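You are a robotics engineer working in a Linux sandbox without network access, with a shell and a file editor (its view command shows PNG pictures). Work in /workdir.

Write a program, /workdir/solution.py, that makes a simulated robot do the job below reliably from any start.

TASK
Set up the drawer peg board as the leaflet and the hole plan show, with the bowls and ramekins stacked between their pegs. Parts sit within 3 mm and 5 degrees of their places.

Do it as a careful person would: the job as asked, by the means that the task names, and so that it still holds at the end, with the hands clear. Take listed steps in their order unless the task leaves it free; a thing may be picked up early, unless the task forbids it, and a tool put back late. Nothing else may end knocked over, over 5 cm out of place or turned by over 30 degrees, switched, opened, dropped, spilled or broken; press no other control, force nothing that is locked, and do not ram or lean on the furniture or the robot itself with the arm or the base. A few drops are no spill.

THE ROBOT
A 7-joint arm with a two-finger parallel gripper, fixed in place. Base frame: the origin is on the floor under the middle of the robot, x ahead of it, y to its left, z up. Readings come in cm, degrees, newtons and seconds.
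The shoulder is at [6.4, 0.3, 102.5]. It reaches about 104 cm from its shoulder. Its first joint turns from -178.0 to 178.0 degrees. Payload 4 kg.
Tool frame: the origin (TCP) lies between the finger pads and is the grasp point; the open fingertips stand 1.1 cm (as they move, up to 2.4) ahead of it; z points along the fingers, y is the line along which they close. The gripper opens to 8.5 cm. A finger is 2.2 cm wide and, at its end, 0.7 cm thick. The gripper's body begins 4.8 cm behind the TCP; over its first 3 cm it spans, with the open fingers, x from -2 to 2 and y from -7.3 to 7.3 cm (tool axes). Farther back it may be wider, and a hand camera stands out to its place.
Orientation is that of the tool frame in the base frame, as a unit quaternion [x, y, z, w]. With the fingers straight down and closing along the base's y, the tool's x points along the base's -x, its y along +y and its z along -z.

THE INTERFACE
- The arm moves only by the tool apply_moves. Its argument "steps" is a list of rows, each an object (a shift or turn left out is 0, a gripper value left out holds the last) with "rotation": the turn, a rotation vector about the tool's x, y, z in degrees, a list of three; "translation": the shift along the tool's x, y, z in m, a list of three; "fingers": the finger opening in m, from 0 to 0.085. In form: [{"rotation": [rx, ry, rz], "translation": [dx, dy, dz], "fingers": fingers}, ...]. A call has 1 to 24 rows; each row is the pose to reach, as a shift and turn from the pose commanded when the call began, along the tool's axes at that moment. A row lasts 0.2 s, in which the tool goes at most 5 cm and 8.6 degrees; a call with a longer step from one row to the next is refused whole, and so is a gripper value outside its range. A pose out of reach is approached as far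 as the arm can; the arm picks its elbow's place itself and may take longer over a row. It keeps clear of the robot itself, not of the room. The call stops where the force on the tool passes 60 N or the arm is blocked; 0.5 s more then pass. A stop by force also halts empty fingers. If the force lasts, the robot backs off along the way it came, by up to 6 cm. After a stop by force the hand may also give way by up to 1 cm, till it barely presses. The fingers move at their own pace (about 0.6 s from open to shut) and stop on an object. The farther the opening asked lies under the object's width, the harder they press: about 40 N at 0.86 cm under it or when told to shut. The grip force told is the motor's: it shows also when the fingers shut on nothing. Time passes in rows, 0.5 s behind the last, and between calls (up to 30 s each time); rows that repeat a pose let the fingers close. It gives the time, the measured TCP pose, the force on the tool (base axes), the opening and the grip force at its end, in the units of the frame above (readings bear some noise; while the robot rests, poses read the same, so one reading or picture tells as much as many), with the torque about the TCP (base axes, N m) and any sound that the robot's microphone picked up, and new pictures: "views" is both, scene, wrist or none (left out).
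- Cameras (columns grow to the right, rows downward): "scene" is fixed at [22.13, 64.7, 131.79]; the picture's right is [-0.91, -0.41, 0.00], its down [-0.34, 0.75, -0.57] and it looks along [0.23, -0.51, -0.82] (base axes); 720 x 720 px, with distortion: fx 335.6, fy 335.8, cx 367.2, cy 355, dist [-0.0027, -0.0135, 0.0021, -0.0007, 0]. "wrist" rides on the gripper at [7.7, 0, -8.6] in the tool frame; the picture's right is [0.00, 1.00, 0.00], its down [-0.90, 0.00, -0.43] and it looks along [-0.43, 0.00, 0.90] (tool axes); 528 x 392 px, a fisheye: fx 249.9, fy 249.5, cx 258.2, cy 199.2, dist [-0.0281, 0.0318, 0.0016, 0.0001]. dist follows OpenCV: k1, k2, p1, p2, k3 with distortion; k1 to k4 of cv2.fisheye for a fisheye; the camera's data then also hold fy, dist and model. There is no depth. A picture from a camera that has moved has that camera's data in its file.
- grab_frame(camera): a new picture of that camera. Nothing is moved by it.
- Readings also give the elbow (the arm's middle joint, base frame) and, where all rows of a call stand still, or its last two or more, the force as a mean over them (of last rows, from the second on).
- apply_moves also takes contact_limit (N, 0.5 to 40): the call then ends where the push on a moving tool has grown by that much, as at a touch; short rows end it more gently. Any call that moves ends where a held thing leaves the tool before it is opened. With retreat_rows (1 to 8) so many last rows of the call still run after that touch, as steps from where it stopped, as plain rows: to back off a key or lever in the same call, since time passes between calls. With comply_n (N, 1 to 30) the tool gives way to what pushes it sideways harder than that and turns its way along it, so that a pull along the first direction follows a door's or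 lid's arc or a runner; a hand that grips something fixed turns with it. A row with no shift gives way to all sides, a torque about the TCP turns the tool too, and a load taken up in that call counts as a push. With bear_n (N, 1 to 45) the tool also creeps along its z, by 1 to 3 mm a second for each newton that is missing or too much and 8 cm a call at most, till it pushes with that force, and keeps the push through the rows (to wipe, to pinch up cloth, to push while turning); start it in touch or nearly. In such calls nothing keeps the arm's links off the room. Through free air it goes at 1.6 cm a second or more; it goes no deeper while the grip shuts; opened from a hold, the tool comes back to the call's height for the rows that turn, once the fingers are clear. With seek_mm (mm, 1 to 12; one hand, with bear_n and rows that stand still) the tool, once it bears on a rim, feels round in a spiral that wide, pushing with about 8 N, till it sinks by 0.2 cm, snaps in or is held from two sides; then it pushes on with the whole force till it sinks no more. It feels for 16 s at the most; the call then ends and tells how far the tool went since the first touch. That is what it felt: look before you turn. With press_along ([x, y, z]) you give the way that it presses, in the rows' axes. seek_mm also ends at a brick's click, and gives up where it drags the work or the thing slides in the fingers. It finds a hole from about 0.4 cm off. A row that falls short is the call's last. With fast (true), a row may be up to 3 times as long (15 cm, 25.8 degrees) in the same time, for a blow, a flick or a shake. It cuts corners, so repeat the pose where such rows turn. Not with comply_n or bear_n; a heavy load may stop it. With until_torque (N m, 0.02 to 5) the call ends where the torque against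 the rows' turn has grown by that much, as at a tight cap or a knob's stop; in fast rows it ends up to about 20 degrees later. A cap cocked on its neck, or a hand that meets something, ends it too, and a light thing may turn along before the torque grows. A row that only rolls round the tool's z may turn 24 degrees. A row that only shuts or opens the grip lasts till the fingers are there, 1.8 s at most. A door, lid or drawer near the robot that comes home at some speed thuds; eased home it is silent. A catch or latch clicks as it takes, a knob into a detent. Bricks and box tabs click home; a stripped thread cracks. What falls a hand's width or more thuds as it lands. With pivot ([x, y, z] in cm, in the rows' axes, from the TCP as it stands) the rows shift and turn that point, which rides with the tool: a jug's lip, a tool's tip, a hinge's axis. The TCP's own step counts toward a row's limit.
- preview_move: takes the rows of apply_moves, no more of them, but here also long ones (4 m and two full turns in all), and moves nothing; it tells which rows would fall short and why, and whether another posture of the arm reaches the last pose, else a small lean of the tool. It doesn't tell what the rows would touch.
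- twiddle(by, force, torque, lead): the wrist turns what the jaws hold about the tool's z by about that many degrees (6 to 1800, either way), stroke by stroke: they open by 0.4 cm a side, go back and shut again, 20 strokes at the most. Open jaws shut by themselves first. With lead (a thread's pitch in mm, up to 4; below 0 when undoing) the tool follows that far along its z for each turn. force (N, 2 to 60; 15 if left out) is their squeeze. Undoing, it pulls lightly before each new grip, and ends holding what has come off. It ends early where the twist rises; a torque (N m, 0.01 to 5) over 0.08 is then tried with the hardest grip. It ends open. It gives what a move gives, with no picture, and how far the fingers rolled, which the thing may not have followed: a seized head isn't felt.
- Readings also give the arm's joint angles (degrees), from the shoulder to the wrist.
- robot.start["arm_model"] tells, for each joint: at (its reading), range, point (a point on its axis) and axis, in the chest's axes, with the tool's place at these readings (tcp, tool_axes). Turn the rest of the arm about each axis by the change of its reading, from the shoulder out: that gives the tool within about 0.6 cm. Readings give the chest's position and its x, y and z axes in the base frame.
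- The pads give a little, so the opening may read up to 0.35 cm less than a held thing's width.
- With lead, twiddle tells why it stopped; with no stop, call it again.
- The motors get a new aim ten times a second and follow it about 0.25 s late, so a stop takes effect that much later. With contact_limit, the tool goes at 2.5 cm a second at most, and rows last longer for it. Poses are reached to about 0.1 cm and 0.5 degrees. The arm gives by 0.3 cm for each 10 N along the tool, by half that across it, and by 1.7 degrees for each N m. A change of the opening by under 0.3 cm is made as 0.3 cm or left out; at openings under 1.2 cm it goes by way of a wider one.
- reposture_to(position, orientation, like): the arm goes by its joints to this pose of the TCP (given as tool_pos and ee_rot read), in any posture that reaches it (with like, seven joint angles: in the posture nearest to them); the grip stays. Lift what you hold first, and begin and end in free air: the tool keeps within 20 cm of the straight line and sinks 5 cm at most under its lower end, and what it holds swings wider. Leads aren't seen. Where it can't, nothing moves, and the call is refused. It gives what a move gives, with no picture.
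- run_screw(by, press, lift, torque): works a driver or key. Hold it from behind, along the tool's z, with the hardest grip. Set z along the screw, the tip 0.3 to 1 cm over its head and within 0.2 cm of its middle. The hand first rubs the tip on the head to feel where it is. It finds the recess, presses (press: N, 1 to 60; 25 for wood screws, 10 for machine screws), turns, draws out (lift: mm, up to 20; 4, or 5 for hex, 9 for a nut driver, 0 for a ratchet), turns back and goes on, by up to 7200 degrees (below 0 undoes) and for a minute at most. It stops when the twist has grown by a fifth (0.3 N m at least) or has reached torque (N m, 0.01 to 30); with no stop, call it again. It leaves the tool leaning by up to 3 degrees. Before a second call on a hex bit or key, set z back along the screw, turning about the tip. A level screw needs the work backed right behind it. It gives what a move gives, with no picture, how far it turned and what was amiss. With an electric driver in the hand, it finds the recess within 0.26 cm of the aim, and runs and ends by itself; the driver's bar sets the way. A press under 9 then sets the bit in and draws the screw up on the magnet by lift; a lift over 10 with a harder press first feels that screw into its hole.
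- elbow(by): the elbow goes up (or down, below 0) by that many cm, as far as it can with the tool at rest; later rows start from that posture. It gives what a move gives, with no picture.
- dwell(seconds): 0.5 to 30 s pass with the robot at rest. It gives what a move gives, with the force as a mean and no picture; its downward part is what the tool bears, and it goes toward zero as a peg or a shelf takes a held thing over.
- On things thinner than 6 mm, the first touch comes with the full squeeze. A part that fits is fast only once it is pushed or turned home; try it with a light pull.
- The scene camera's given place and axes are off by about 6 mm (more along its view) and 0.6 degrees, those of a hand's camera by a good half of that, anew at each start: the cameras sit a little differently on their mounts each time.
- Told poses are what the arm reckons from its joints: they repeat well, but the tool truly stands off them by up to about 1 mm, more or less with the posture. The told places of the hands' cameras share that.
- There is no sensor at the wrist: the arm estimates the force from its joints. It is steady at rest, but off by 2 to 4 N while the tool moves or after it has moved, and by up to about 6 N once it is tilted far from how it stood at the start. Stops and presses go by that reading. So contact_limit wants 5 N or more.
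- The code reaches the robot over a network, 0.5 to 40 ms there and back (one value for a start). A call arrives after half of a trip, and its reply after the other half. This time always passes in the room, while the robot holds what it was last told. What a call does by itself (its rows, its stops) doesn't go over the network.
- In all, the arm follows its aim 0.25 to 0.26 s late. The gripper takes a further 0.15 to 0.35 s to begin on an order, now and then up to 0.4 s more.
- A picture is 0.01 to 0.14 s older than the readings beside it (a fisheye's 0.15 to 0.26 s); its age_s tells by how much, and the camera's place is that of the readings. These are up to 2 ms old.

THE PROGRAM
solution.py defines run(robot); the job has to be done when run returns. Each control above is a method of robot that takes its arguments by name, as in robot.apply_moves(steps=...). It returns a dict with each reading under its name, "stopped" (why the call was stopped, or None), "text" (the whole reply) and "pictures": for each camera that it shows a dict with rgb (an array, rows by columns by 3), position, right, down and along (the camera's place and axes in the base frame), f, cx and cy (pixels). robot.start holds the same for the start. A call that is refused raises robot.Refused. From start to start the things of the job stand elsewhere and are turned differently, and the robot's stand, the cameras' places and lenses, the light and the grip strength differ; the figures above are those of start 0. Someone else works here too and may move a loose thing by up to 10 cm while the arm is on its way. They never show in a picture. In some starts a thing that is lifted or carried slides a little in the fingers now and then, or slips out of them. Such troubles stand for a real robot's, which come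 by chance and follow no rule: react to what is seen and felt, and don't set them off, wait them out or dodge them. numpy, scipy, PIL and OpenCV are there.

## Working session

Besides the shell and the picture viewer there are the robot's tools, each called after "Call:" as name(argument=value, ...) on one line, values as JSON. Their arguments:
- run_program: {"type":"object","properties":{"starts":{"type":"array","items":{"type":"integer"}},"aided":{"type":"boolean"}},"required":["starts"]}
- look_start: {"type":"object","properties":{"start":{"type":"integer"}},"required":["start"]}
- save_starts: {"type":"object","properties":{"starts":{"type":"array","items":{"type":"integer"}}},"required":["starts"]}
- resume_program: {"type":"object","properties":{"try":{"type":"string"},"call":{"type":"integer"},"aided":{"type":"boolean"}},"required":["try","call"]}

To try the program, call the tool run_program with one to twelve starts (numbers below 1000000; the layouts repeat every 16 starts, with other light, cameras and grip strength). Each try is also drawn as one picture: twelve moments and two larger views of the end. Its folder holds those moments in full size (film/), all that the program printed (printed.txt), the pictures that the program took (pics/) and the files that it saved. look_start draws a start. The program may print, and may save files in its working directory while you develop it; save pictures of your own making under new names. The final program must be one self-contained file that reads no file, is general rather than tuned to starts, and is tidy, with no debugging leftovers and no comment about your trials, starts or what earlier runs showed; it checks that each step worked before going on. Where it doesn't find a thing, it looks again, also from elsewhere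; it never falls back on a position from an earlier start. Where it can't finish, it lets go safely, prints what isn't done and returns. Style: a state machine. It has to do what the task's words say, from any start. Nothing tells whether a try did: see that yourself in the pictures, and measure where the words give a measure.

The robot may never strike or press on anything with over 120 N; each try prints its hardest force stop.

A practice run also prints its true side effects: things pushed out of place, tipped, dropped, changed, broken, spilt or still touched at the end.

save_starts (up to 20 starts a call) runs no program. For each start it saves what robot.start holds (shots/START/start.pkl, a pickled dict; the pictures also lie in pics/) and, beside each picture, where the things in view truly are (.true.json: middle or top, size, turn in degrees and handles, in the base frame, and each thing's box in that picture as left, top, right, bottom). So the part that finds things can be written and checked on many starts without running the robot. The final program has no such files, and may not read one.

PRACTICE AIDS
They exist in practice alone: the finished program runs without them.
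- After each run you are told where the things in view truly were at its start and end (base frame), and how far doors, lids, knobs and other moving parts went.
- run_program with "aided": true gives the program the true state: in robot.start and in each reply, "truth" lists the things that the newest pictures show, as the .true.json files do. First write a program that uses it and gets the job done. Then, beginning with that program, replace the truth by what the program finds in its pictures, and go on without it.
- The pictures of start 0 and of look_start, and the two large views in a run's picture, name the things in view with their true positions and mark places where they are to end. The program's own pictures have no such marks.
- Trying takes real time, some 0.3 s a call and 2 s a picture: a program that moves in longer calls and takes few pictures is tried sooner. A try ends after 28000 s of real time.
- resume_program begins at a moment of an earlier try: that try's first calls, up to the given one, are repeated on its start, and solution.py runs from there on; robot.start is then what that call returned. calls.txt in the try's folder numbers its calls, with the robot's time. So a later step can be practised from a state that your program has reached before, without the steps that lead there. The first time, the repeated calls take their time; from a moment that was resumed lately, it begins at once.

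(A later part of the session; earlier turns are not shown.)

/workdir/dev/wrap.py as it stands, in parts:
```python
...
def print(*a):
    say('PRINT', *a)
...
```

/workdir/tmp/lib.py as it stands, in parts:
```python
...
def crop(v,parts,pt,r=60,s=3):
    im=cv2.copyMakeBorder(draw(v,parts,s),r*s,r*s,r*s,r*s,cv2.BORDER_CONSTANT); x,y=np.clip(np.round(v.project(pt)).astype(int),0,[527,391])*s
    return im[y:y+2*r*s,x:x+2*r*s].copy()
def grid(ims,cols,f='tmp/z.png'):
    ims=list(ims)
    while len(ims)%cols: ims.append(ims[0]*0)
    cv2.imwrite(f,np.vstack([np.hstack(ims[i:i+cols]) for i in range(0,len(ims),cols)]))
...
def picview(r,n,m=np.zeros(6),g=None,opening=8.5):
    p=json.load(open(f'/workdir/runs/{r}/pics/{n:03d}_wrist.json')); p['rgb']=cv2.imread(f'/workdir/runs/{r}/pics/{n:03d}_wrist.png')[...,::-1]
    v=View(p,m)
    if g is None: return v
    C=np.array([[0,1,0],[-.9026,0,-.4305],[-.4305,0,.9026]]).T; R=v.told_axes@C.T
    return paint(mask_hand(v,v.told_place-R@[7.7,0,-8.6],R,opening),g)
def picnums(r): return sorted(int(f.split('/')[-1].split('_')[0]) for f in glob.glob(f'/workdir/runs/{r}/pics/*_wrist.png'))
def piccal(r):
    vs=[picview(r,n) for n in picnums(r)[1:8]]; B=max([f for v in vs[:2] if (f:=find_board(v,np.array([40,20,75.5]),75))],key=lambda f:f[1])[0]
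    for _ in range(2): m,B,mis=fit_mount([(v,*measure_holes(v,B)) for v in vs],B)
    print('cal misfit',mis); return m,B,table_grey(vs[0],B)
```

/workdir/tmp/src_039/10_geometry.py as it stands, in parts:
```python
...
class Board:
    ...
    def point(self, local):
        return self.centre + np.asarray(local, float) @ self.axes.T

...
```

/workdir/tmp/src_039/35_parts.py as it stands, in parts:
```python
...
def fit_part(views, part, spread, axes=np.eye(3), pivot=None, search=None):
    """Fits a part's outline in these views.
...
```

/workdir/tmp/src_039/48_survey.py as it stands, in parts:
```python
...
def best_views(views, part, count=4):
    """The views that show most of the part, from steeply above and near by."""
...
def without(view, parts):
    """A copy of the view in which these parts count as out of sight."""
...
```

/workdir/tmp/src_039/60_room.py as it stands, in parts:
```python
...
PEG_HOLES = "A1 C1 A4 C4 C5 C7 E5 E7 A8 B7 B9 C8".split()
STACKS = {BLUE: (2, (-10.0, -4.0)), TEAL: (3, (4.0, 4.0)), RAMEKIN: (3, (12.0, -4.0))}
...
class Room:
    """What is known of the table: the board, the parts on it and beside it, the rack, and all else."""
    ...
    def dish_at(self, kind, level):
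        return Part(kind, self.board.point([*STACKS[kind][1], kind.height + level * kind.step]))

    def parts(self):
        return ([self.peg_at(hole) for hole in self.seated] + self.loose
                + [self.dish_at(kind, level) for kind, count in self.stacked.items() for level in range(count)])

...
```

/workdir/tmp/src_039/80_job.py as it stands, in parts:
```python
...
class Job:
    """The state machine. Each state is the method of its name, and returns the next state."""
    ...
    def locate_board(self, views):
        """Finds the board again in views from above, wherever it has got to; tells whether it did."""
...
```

Call:
run_program(starts=[406,407,408,411,412])

```text
start 406: the program ran to its end; ended at 882 s after 495 calls; force stops 0; side effects: none; picture: runs/039_start406/film.png
truly, at the start (base frame, cm): drawer peg board middle [54.1, 5.3, 74.7], turned -92.0 degrees; drawer peg middle [36.0, 28.6, 78.9], turned -90.0 degrees; drawer peg middle [36.0, 24.4, 78.9], turned -90.0 degrees; drawer peg middle [36.0, 20.2, 78.9], turned -90.0 degrees; drawer peg middle [36.0, 16.0, 78.9], turned -90.0 degrees; drawer peg middle [36.1, 11.8, 78.9], turned -90.0 degrees; drawer peg middle [36.1, 7.6, 78.9], turned -90.0 degrees; drawer peg middle [36.1, 3.4, 78.9], turned -90.0 degrees; drawer peg middle [36.2, -0.8, 78.9], turned -90.0 degrees; drawer peg middle [36.2, -5.0, 78.9], turned -90.0 degrees; drawer peg middle [36.2, -9.2, 78.9], turned -90.0 degrees; drawer peg middle [36.3, -13.4, 78.9], turned -90.0 degrees; drawer peg middle [36.3, -17.6, 78.9], turned -90.0 degrees; blue dessert bowl middle [49.1, 32.5, 76.6], turned -92.0 degrees; blue dessert bowl middle [64.5, 33.5, 76.6], turned -90.0 degrees;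 teal dip bowl middle [49.6, -20.6, 76.0], turned -107.0 degrees
truly, at the end (base frame, cm): drawer peg board middle [54.1, 5.3, 74.7], turned -92.0 degrees; drawer peg middle [54.0, -6.6, 79.0], turned -75.0 degrees; drawer peg middle [54.9, 21.4, 79.0], turned -131.0 degrees; drawer peg middle [46.9, 21.6, 79.0], turned -126.0 degrees; drawer peg middle [49.9, -10.6, 79.0], turned -135.0 degrees; drawer peg middle [54.5, 9.4, 79.0], turned -128.0 degrees; drawer peg middle [46.5, 9.6, 79.0], turned -151.0 degrees; drawer peg middle [54.4, 5.3, 79.0], turned -98.0 degrees; drawer peg middle [54.1, -2.6, 79.0], turned -31.0 degrees; drawer peg middle [62.4, 5.1, 79.0], turned -23.0 degrees; drawer peg middle [62.2, -2.9, 79.0], turned -15.0 degrees; drawer peg middle [46.0, -6.4, 79.0], turned -37.0 degrees; drawer peg middle [50.2, -2.6, 79.0], turned -62.0 degrees; blue dessert bowl middle [50.6, 15.6, 78.1], turned -100.0 degrees; blue dessert bowl middle [50.6, 15.4, 79.2], turned -166.0 degrees; teal dip bowl middle [58.2, 1.3, 77.5], turned 112.0 degrees
The peg board is set up.

start 407: the program ran to its end; ended at 873 s after 479 calls; force stops 0; side effects: none; picture: runs/039_start407/film.png
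truly, at the start (base frame, cm): drawer peg board middle [45.3, 52.5, 74.7], turned -46.0 degrees; drawer peg middle [8.5, 58.3, 78.9], turned -43.0 degrees; drawer peg middle [11.6, 55.4, 78.9], turned -43.0 degrees; drawer peg middle [14.7, 52.6, 78.9], turned -43.0 degrees; drawer peg middle [17.7, 49.7, 78.9], turned -43.0 degrees; drawer peg middle [20.8, 46.9, 78.9], turned -43.0 degrees; drawer peg middle [23.9, 44.0, 78.9], turned -43.0 degrees; drawer peg middle [27.0, 41.2, 78.9], turned -43.0 degrees; drawer peg middle [30.0, 38.3, 78.9], turned -43.0 degrees; drawer peg middle [33.1, 35.4, 78.9], turned -43.0 degrees; drawer peg middle [36.2, 32.6, 78.9], turned -43.0 degrees; drawer peg middle [39.3, 29.7, 78.9], turned -43.0 degrees; drawer peg middle [42.4, 26.9, 78.9], turned -43.0 degrees; blue dessert bowl middle [19.2, 66.0, 76.6], turned -47.0 degrees; blue dessert bowl middle [30.1, 76.2, 76.6], turned -51.0 degrees; teal dip bowl middle [50.3, 20.7, 76.0], turned -54.0 degrees
truly, at the end (base frame, cm): drawer peg board middle [45.3, 52.5, 74.7], turned -46.0 degrees; drawer peg middle [53.9, 44.1, 79.0], turned -161.0 degrees; drawer peg middle [53.7, 38.4, 79.0], turned -113.0 degrees; drawer peg middle [48.2, 44.2, 79.0], turned -109.0 degrees; drawer peg middle [28.6, 58.7, 79.0], turned -76.0 degrees; drawer peg middle [34.4, 64.2, 79.0], turned -116.0 degrees; drawer peg middle [51.3, 58.3, 79.0], turned -51.0 degrees; drawer peg middle [37.0, 50.0, 79.0], turned -107.0 degrees; drawer peg middle [42.8, 55.6, 79.0], turned -102.0 degrees; drawer peg middle [45.5, 52.7, 79.0], turned 69.0 degrees; drawer peg middle [51.1, 46.9, 79.0], turned 14.0 degrees; drawer peg middle [56.8, 52.5, 79.0], turned 19.0 degrees; drawer peg middle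 [48.1, 38.5, 79.0], turned -36.0 degrees; blue dessert bowl middle [35.7, 57.2, 78.1], turned -22.0 degrees; blue dessert bowl middle [35.8, 57.1, 79.2], turned -108.0 degrees; teal dip bowl middle [51.2, 52.6, 77.5], turned 24.0 degrees
The peg board is set up.

start 408: the program ran to its end; ended at 872 s after 492 calls; force stops 0; side effects: none; picture: runs/039_start408/film.png
truly, at the start (base frame, cm): drawer peg board middle [49.4, 38.3, 74.7], turned -46.0 degrees; drawer peg middle [17.1, 40.7, 78.9], turned -44.0 degrees; drawer peg middle [20.2, 37.8, 78.9], turned -44.0 degrees; drawer peg middle [23.2, 34.9, 78.9], turned -44.0 degrees; drawer peg middle [26.2, 31.9, 78.9], turned -44.0 degrees; drawer peg middle [29.2, 29.0, 78.9], turned -44.0 degrees; drawer peg middle [32.2, 26.1, 78.9], turned -44.0 degrees; drawer peg middle [35.2, 23.1, 78.9], turned -44.0 degrees; drawer peg middle [38.2, 20.2, 78.9], turned -44.0 degrees; drawer peg middle [41.2, 17.3, 78.9], turned -44.0 degrees; drawer peg middle [44.2, 14.3, 78.9], turned -44.0 degrees; drawer peg middle [47.2, 11.4, 78.9], turned -44.0 degrees; drawer peg middle [50.2, 8.5, 78.9], turned -44.0 degrees; blue dessert bowl middle [25.5, 51.6, 76.6], turned -45.0 degrees; blue dessert bowl middle [36.1, 62.2, 76.6], turned -45.0 degrees; teal dip bowl middle [62.2, 13.6, 76.0], turned -58.0 degrees
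truly, at the end (base frame, cm): drawer peg board middle [49.4, 38.3, 74.7], turned -46.0 degrees; drawer peg middle [57.9, 29.8, 79.0], turned -136.0 degrees; drawer peg middle [57.8, 24.2, 79.0], turned -115.0 degrees; drawer peg middle [32.7, 44.4, 79.0], turned -79.0 degrees; drawer peg middle [38.4, 50.0, 79.0], turned -104.0 degrees; drawer peg middle [46.8, 41.4, 79.0], turned -53.0 degrees; drawer peg middle [41.0, 35.8, 79.0], turned 14.0 degrees; drawer peg middle [49.6, 38.5, 79.0], turned -39.0 degrees; drawer peg middle [55.3, 44.1, 79.0], turned -33.0 degrees; drawer peg middle [55.1, 32.8, 79.0], turned -12.0 degrees; drawer peg middle [60.9, 38.3, 79.0], turned -6.0 degrees; drawer peg middle [52.2, 24.3, 79.0], turned -2.0 degrees; drawer peg middle [52.3, 30.0, 79.0], turned -27.0 degrees; blue dessert bowl middle [39.7, 42.9, 78.1], turned -25.0 degrees; blue dessert bowl middle [39.7, 42.9, 79.2], turned -125.0 degrees; teal dip bowl middle [55.1, 38.5, 77.5], turned 106.0 degrees
The peg board is set up.

start 411: the program ran to its end; ended at 1340 s after 730 calls; force stops 0; side effects: none; picture: runs/039_start411/film.png
truly, at the start (base frame, cm): drawer peg board middle [46.6, 54.6, 74.7], turned -39.0 degrees; drawer peg middle [11.7, 59.6, 78.9], turned -42.0 degrees; drawer peg middle [14.8, 56.8, 78.9], turned -42.0 degrees; drawer peg middle [17.9, 54.0, 78.9], turned -42.0 degrees; drawer peg middle [21.0, 51.2, 78.9], turned -42.0 degrees; drawer peg middle [24.1, 48.3, 78.9], turned -42.0 degrees; drawer peg middle [27.2, 45.5, 78.9], turned -42.0 degrees; drawer peg middle [30.3, 42.7, 78.9], turned -42.0 degrees; drawer peg middle [33.4, 39.9, 78.9], turned -42.0 degrees; drawer peg middle [36.5, 37.0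, 78.9], turned -42.0 degrees; drawer peg middle [39.6, 34.2, 78.9], turned -42.0 degrees; drawer peg middle [42.7, 31.4, 78.9], turned -42.0 degrees; drawer peg middle [45.9, 28.5, 78.9], turned -42.0 degrees; blue dessert bowl middle [21.9, 69.3, 76.6], turned -45.0 degrees; blue dessert bowl middle [35.0, 84.5, 76.6], turned -63.0 degrees; teal dip bowl middle [55.6, 24.4, 76.0], turned -50.0 degrees
truly, at the end (base frame, cm): drawer peg board middle [46.6, 54.6, 74.7], turned -39.0 degrees; drawer peg middle [56.2, 47.3, 79.0], turned -152.0 degrees; drawer peg middle [56.8, 41.7, 79.0], turned 34.0 degrees; drawer peg middle [50.6, 46.7, 79.0], turned -99.0 degrees; drawer peg middle [29.3, 58.5, 79.0], turned -80.0 degrees; drawer peg middle [34.3, 64.8, 79.0], turned -106.0 degrees; drawer peg middle [51.7, 61.1, 79.0], turned -56.0 degrees; drawer peg middle [38.7, 51.0, 79.0], turned -103.0 degrees; drawer peg middle [43.7, 57.3, 79.0], turned 13.0 degrees; drawer peg middle [46.8, 54.9, 79.0], turned 78.0 degrees; drawer peg middle [53.1, 49.8, 79.0], turned 23.0 degrees; drawer peg middle [58.0, 56.1, 79.0], turned 28.0 degrees; drawer peg middle [51.1, 41.1, 79.0], turned -42.0 degrees; blue dessert bowl middle [36.5, 57.9, 78.1], turned -11.0 degrees; blue dessert bowl middle [36.6, 57.9, 79.2], turned -112.0 degrees; teal dip bowl middle [52.4, 55.6, 77.5], turned 36.0 degrees
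The peg board is set up.

start 412: the program ran to its end; ended at 886 s after 501 calls; force stops 0; side effects: none; picture: runs/039_start412/film.png
truly, at the start (base frame, cm): drawer peg board middle [51.6, 11.0, 74.7], turned -91.0 degrees; drawer peg middle [32.5, 31.7, 78.9], turned -88.0 degrees; drawer peg middle [32.6, 27.5, 78.9], turned -88.0 degrees; drawer peg middle [32.7, 23.3, 78.9], turned -88.0 degrees; drawer peg middle [32.8, 19.1, 78.9], turned -88.0 degrees; drawer peg middle [32.9, 14.9, 78.9], turned -88.0 degrees; drawer peg middle [33.0, 10.7, 78.9], turned -88.0 degrees; drawer peg middle [33.2, 6.5, 78.9], turned -88.0 degrees; drawer peg middle [33.3, 2.3, 78.9], turned -88.0 degrees; drawer peg middle [33.4, -1.9, 78.9], turned -88.0 degrees; drawer peg middle [33.5, -6.1, 78.9], turned -88.0 degrees; drawer peg middle [33.6, -10.3, 78.9], turned -88.0 degrees; drawer peg middle [33.7, -14.5, 78.9], turned -88.0 degrees; blue dessert bowl middle [44.5, 38.5, 76.6], turned -90.0 degrees; blue dessert bowl middle [57.9, 37.8, 76.6], turned -89.0 degrees; teal dip bowl middle [45.4, -15.2, 76.0], turned -11.0 degrees
truly, at the end (base frame, cm): drawer peg board middle [51.6, 11.0, 74.7], turned -91.0 degrees; drawer peg middle [51.6, -1.0, 79.0], turned -81.0 degrees; drawer peg middle [44.3, 27.2, 79.0], turned -136.0 degrees; drawer peg middle [52.3, 27.0, 79.0], turned -131.0 degrees; drawer peg middle [59.9, 10.8, 79.0], turned -111.0 degrees; drawer peg middle [44.0, 15.1, 79.0], turned -120.0 degrees; drawer peg middle [52.0, 14.9, 79.0], turned -128.0 degrees; drawer peg middle [51.9, 11.0, 79.0], turned -105.0 degrees; drawer peg middle [51.7, 3.0, 79.0], turned -36.0 degrees; drawer peg middle [59.7,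 2.8, 79.0], turned -27.0 degrees; drawer peg middle [43.6, -0.8, 79.0], turned -19.0 degrees; drawer peg middle [47.7, 3.1, 79.0], turned -40.0 degrees; drawer peg middle [47.5, -5.0, 79.0], turned -63.0 degrees; blue dessert bowl middle [48.0, 21.1, 78.1], turned 43.0 degrees; blue dessert bowl middle [48.1, 21.0, 79.2], turned -172.0 degrees; teal dip bowl middle [55.8, 6.9, 77.5], turned -142.0 degrees
The peg board is set up.
```

```bash
cd /workdir; grep -v preview runs/039_start411/calls.txt | head -3; cat > tmp/t98.py <<'E'
import sys
exec(open('/workdir/tmp/lib.py').read())
ims=[]
for r in sys.argv[1:]:
    N=picnums(r); m,B,g=piccal(r)
    j=Job.__new__(Job); j.room=room=Room(B); j.mount=m
    room.seated=set(PEG_HOLES); room.stacked={k:c for k,(c,_) in STACKS.items()}
    vs=[picview(r,n,m,g,3.0) for n in N[-6:]]; j.locate_board(vs); B=room.board; out=''
    for kind,(c,_) in STACKS.items():
        place=room.dish_at(kind,c-1); near=best_views(vs,place,4)
        taller=[p for p in room.parts() if p.top[2]>place.top[2]+1]
        f=fit_part([without(v,taller) for v in near],place,(.7,.7,.5,5,5,0))
        out+=f" {kind.name[0]} off {np.round((f.top-place.top)@B.axes,2)} lean {f.lean:.1f} sh {f.share:.2f};"
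    print(r,out)
    v=vs[-1]; ims.append(crop(v,[],B.point([4,0,3]),130,2))
grid(ims,3)
E
python3 tmp/t98.py 039_start406 039_start407 039_start408 039_start411 039_start412 | grep -v "^cal"
```

```text
1 1.4 s apply_moves
2 1.4 s grab_frame
3 1.6 s grab_frame
039_start406  b off [ 0.03 -0.03  0.01] lean 0.8 sh 1.00; t off [0.07 0.03 0.07] lean 1.1 sh 1.00; r off [-0.01  0.01  0.02] lean 0.6 sh 0.84;
039_start407  b off [ 0.08  0.12 -0.04] lean 0.2 sh 1.00; t off [-0.02 -0.02  0.02] lean 0.4 sh 1.00; r off [-0.09  0.01 -0.05] lean 0.8 sh 0.82;
039_start408  b off [ 0.   -0.05 -0.02] lean 0.4 sh 1.00; t off [0.02 0.05 0.04] lean 1.7 sh 1.00; r off [-0.1  -0.07 -0.01] lean 1.8 sh 0.71;
039_start411  b off [0.08 0.05 0.01] lean 0.5 sh 1.00; t off [ 0.06 -0.02  0.04] lean 1.0 sh 1.00; r off [-0.08  0.08 -0.05] lean 0.6 sh 0.84;
039_start412  b off [ 0.09 -0.08 -0.03] lean 0.3 sh 1.00; t off [ 0.1  -0.01  0.05] lean 0.4 sh 0.98; r off [ 0.03 -0.04  0.  ] lean 0.1 sh 0.83;
```

View /workdir/tmp/z.png

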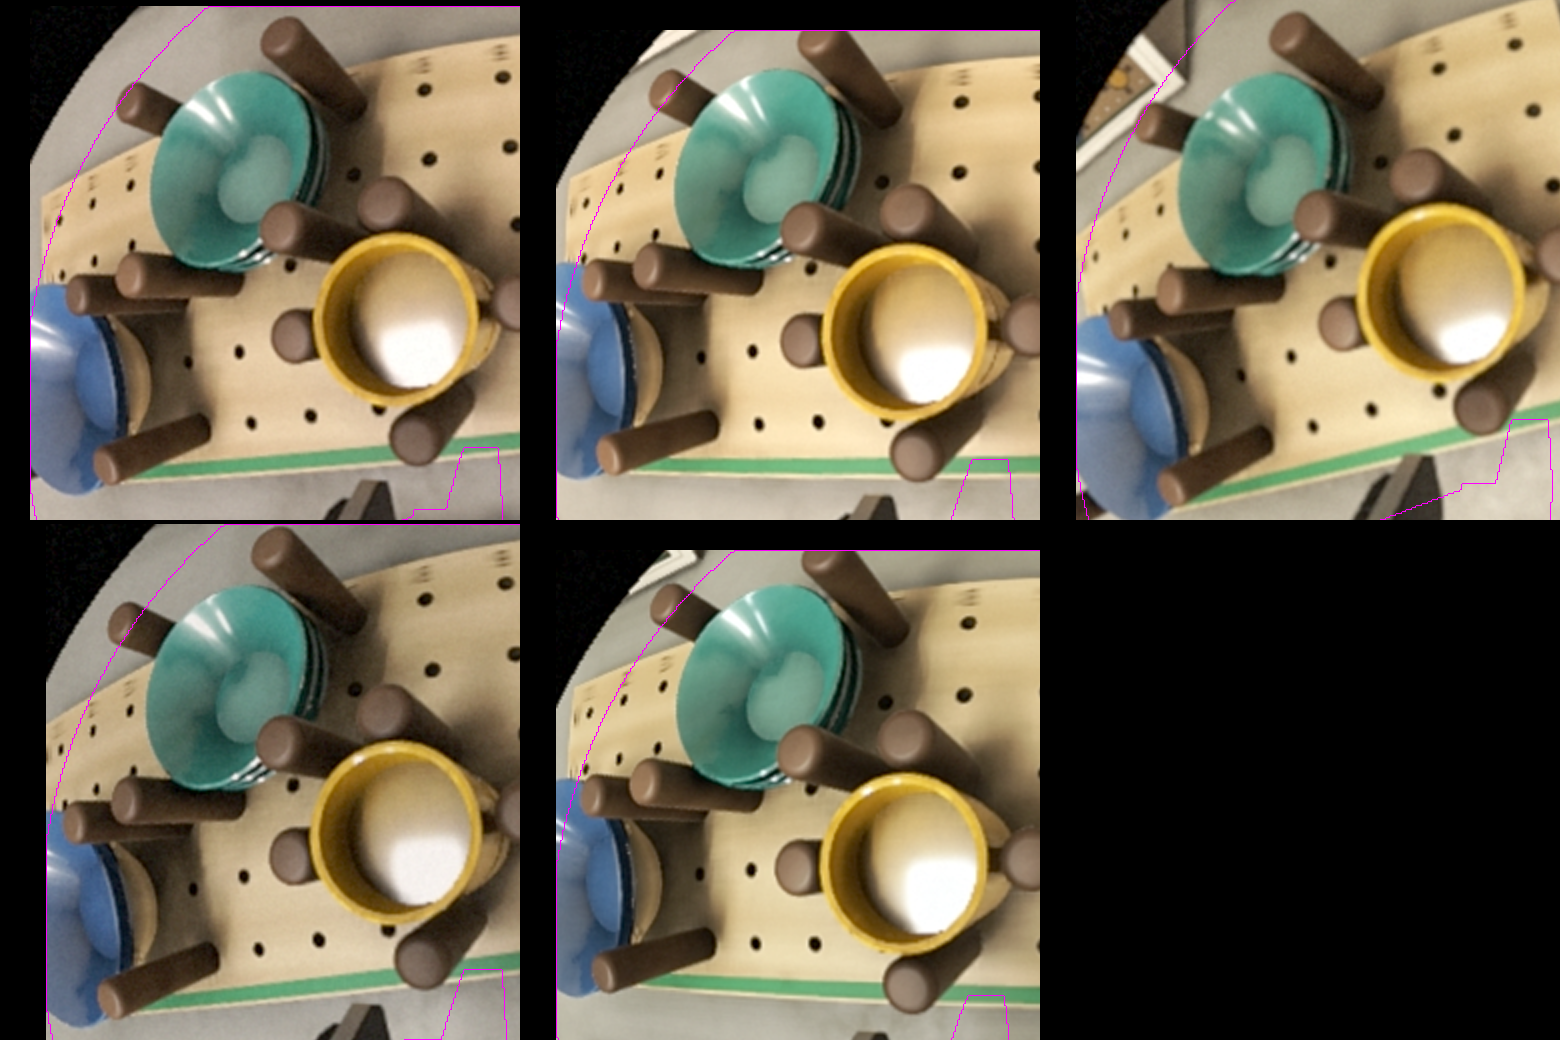

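```bash
cd /workdir; cmp solution.py tmp/final_039.py && echo same; ls runs/039_start411; cat runs/039_start411/printed.txt; wc -l solution.py; ls runs/039_start411/pics | wc -l
```

```text
same
calls.txt
film
film.png
pics
printed.txt
solution.py
The peg board is set up.
2153 solution.py
430
```

View /workdir/runs/039_start411/film.png

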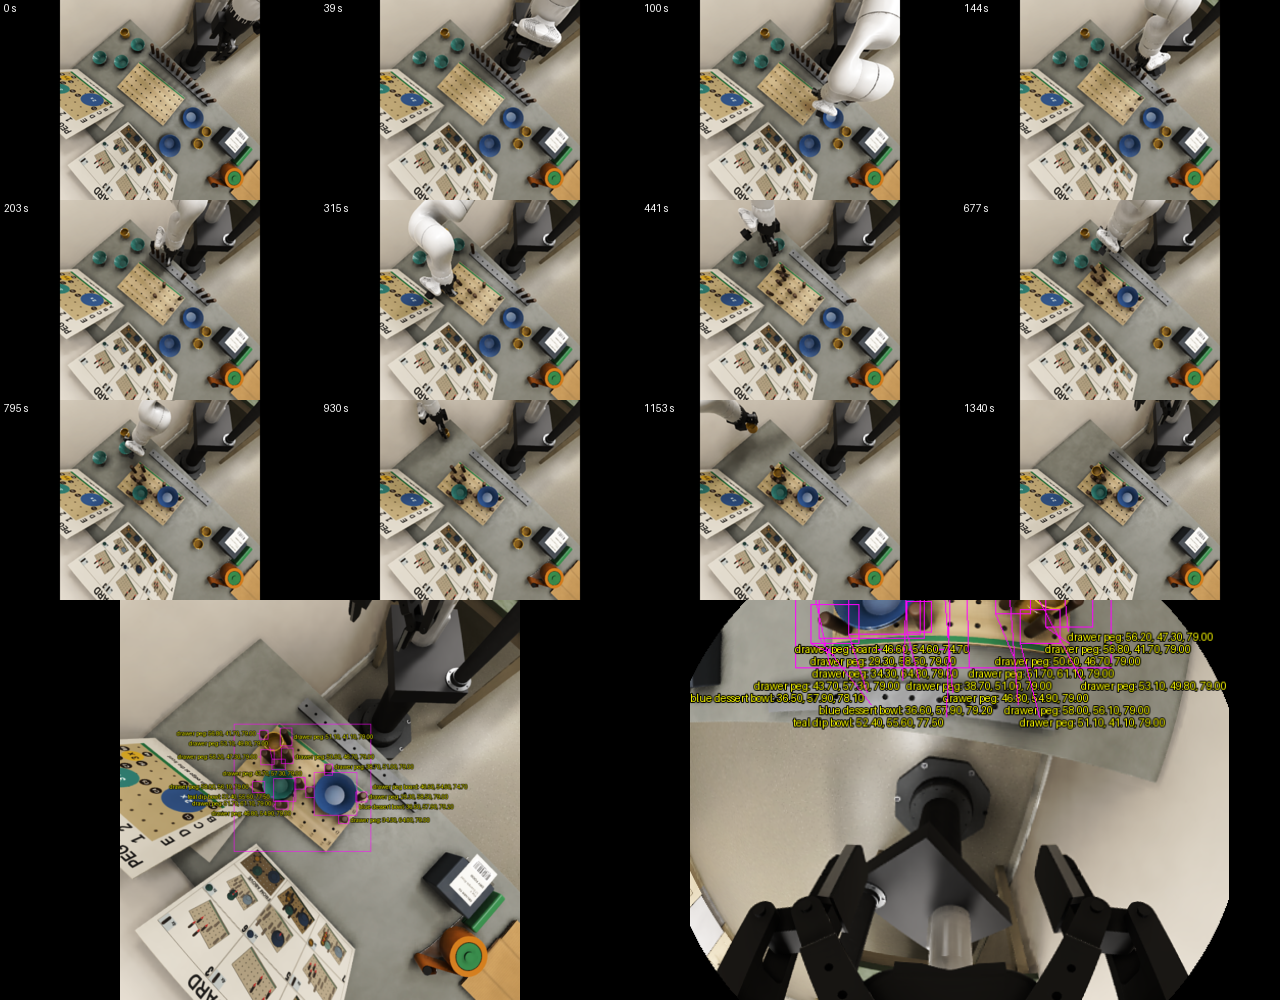

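```bash
cd /workdir; awk 'NR>400' runs/039_start411/calls.txt | cut -c1-170 | head -340
```

```text
401 732.6 s apply_moves
402 734.0 s apply_moves
403 736.6 s apply_moves
404 736.6 s preview_move
405 739.5 s apply_moves
406 741.5 s apply_moves
407 741.8 s preview_move
408 743.9 s apply_moves
409 745.9 s apply_moves
410 746.1 s preview_move
411 749.0 s apply_moves
412 751.0 s apply_moves
413 751.3 s preview_move
414 754.2 s apply_moves
415 756.1 s apply_moves
416 756.4 s preview_move
417 758.5 s apply_moves
418 760.4 s apply_moves
419 760.7 s preview_move
420 763.4 s apply_moves
421 772.2 s preview_move
422 775.1 s apply_moves
423 775.1 s preview_move
424 777.2 s apply_moves
425 777.5 s preview_move
426 779.4 s apply_moves
427 779.5 s preview_move
428 781.6 s apply_moves
429 782.0 s preview_move
430 783.7 s apply_moves
431 784.9 s apply_moves
432 786.6 s apply_moves
433 789.8 s apply_moves
434 791.3 s apply_moves
435 793.7 s apply_moves
436 795.0 s apply_moves
437 796.3 s apply_moves
438 797.8 s apply_moves
439 797.9 s preview_move
440 799.0 s apply_moves
441 800.1 s apply_moves
442 801.2 s apply_moves
443 802.9 s apply_moves
444 805.1 s elbow
445 806.0 s apply_moves
446 809.7 s apply_moves
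447 811.6 s apply_moves
448 813.1 s apply_moves
449 814.4 s apply_moves
450 815.7 s apply_moves
451 817.2 s apply_moves
452 818.1 s apply_moves
453 818.2 s preview_move
454 822.3 s apply_moves
455 822.4 s preview_move
456 824.5 s apply_moves
457 825.0 s preview_move
458 828.9 s apply_moves
459 831.8 s apply_moves
460 833.3 s apply_moves
461 835.4 s apply_moves
462 836.5 s apply_moves
463 838.8 s apply_moves
464 838.9 s preview_move
465 842.8 s apply_moves
466 842.9 s preview_move
467 845.0 s apply_moves
468 845.4 s preview_move
469 847.5 s apply_moves
470 850.0 s apply_moves
471 851.6 s apply_moves
472 853.5 s apply_moves
473 854.4 s apply_moves
474 856.5 s apply_moves
475 856.5 s preview_move
476 858.4 s apply_moves
477 858.5 s preview_move
478 860.6 s apply_moves
479 861.0 s preview_move
480 864.5 s apply_moves
481 867.7 s apply_moves
482 869.2 s apply_moves
483 871.4 s apply_moves
484 872.7 s apply_moves
485 874.0 s apply_moves
486 875.5 s apply_moves
487 875.6 s preview_move
488 879.7 s apply_moves
489 880.7 s apply_moves
490 883.8 s apply_moves
491 885.7 s apply_moves
492 887.2 s apply_moves
493 888.5 s apply_moves
494 889.8 s apply_moves
495 891.3 s apply_moves
496 892.2 s apply_moves
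497 892.3 s preview_move
498 896.4 s apply_moves
499 896.5 s preview_move
500 898.6 s apply_moves
501 899.1 s preview_move
502 903.0 s apply_moves
503 905.3 s apply_moves
504 907.0 s apply_moves
505 909.0 s apply_moves
506 910.0 s apply_moves
507 912.2 s apply_moves
508 912.2 s preview_move
509 916.1 s apply_moves
510 916.2 s preview_move
511 918.3 s apply_moves
512 918.8 s preview_move
513 923.7 s apply_moves
514 926.7 s apply_moves
515 928.2 s apply_moves
516 930.4 s apply_moves
517 932.2 s apply_moves
518 933.5 s apply_moves
519 935.0 s apply_moves
520 935.2 s preview_move
521 939.7 s apply_moves
522 940.8 s apply_moves
523 944.9 s apply_moves
524 947.6 s apply_moves
525 949.1 s apply_moves
526 950.4 s apply_moves
527 951.5 s apply_moves
528 953.0 s apply_moves
529 954.3 s apply_moves
530 954.3 s preview_move
531 957.4 s apply_moves
532 957.5 s preview_move
533 959.6 s apply_moves
534 961.8 s preview_move
535 967.5 s apply_moves
536 970.7 s apply_moves
537 972.2 s apply_moves
538 974.6 s apply_moves
539 976.4 s apply_moves
540 977.7 s apply_moves
541 979.2 s apply_moves
542 986.9 s preview_move
543 992.2 s apply_moves
544 993.7 s apply_moves
545 994.7 s apply_moves
546 999.4 s apply_moves
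547 1002.1 s apply_moves
548 1003.6 s apply_moves
549 1004.9 s apply_moves
550 1006.6 s apply_moves
551 1008.1 s apply_moves
552 1009.4 s apply_moves
553 1010.2 s preview_move
554 1012.3 s apply_moves
555 1015.3 s apply_moves
556 1016.8 s apply_moves
557 1019.1 s apply_moves
558 1021.1 s apply_moves
559 1022.4 s apply_moves
560 1023.9 s apply_moves
561 1024.1 s preview_move
562 1027.8 s apply_moves
563 1028.8 s apply_moves
564 1031.8 s apply_moves
565 1034.5 s apply_moves
566 1036.0 s apply_moves
567 1037.3 s apply_moves
568 1038.6 s apply_moves
569 1040.1 s apply_moves
570 1041.0 s apply_moves
571 1041.0 s preview_move
572 1044.1 s apply_moves
573 1044.2 s preview_move
574 1046.3 s apply_moves
575 1047.0 s preview_move
576 1052.7 s apply_moves
577 1055.9 s apply_moves
578 1057.4 s apply_moves
579 1059.6 s apply_moves
580 1061.4 s apply_moves
581 1062.7 s apply_moves
582 1064.2 s apply_moves
583 1064.4 s preview_move
584 1066.3 s apply_moves
585 1067.6 s apply_moves
586 1069.9 s elbow
587 1072.8 s apply_moves
588 1073.8 s apply_moves
589 1075.7 s apply_moves
590 1078.4 s apply_moves
591 1079.9 s apply_moves
592 1081.3 s apply_moves
593 1082.8 s apply_moves
594 1083.0 s preview_move
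595 1084.5 s apply_moves
596 1085.5 s apply_moves
597 1087.4 s apply_moves
598 1090.1 s apply_moves
599 1091.6 s apply_moves
600 1093.3 s apply_moves
601 1094.8 s apply_moves
602 1094.9 s preview_move
603 1096.4 s apply_moves
604 1097.5 s apply_moves
605 1099.4 s apply_moves
606 1102.1 s apply_moves
607 1103.6 s apply_moves
608 1105.2 s apply_moves
609 1106.7 s apply_moves
610 1114.0 s preview_move
611 1115.1 s apply_moves
612 1116.2 s apply_moves
613 1117.5 s elbow
614 1118.6 s apply_moves
615 1120.7 s apply_moves
616 1121.8 s apply_moves
617 1126.5 s apply_moves
618 1129.2 s apply_moves
619 1130.7 s apply_moves
620 1132.8 s apply_moves
621 1139.4 s preview_move
622 1141.0 s apply_moves
623 1142.0 s apply_moves
624 1146.7 s apply_moves
625 1149.4 s apply_moves
626 1151.0 s apply_moves
627 1153.1 s apply_moves
628 1159.7 s preview_move
629 1161.6 s apply_moves
630 1162.6 s apply_moves
631 1167.3 s apply_moves
632 1170.1 s apply_moves
633 1171.5 s apply_moves
634 1173.7 s apply_moves
635 1180.8 s preview_move
636 1183.5 s apply_moves
637 1184.5 s apply_moves
638 1189.2 s apply_moves
639 1191.9 s apply_moves
640 1193.4 s apply_moves
641 1194.5 s apply_moves
642 1196.0 s apply_moves
643 1197.3 s apply_moves
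644 1197.3 s preview_move
645 1200.5 s apply_moves
646 1203.2 s apply_moves
647 1206.5 s apply_moves
648 1206.5 s preview_move
649 1209.5 s apply_moves
650 1211.4 s apply_moves
651 1211.7 s preview_move
652 1213.8 s apply_moves
653 1215.7 s apply_moves
654 1216.1 s preview_move
655 1219.0 s apply_moves
656 1220.9 s apply_moves
657 1221.2 s preview_move
658 1224.1 s apply_moves
659 1226.1 s apply_moves
660 1226.3 s preview_move
661 1228.5 s apply_moves
662 1230.4 s apply_moves
663 1230.7 s preview_move
664 1233.4 s apply_moves
665 1239.4 s preview_move
666 1242.5 s apply_moves
667 1242.6 s preview_move
668 1244.7 s apply_moves
669 1244.9 s preview_move
670 1246.8 s apply_moves
671 1246.9 s preview_move
672 1249.0 s apply_moves
673 1249.3 s preview_move
674 1251.2 s apply_moves
675 1251.2 s preview_move
676 1253.3 s apply_moves
677 1254.5 s preview_move
678 1257.2 s apply_moves
679 1260.2 s apply_moves
680 1261.7 s apply_moves
681 1264.0 s apply_moves
682 1265.5 s apply_moves
683 1266.8 s apply_moves
684 1268.3 s apply_moves
685 1268.6 s preview_move
686 1272.3 s apply_moves
687 1273.3 s apply_moves
688 1275.2 s apply_moves
689 1278.0 s apply_moves
690 1279.5 s apply_moves
691 1280.8 s apply_moves
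692 1282.1 s apply_moves
693 1283.6 s apply_moves
694 1284.5 s apply_moves
695 1284.5 s preview_move
696 1287.6 s apply_moves
697 1287.7 s preview_move
698 1289.8 s apply_moves
699 1290.2 s preview_move
700 1293.3 s apply_moves
701 1293.3 s preview_move
702 1296.2 s apply_moves
703 1298.2 s apply_moves
704 1298.5 s preview_move
705 1300.7 s apply_moves
706 1302.6 s apply_moves
707 1303.0 s preview_move
708 1305.9 s apply_moves
709 1307.9 s apply_moves
710 1308.2 s preview_move
711 1311.1 s apply_moves
712 1313.1 s apply_moves
713 1313.4 s preview_move
714 1315.5 s apply_moves
715 1317.4 s apply_moves
716 1317.7 s preview_move
717 1320.4 s apply_moves
718 1323.1 s preview_move
719 1326.2 s apply_moves
720 1326.3 s preview_move
721 1328.5 s apply_moves
722 1328.7 s preview_move
723 1330.6 s apply_moves
724 1330.7 s preview_move
725 1332.8 s apply_moves
726 1333.1 s preview_move
727 1335.0 s apply_moves
728 1335.1 s preview_move
729 1337.2 s apply_moves
730 1339.9 s apply_moves
```

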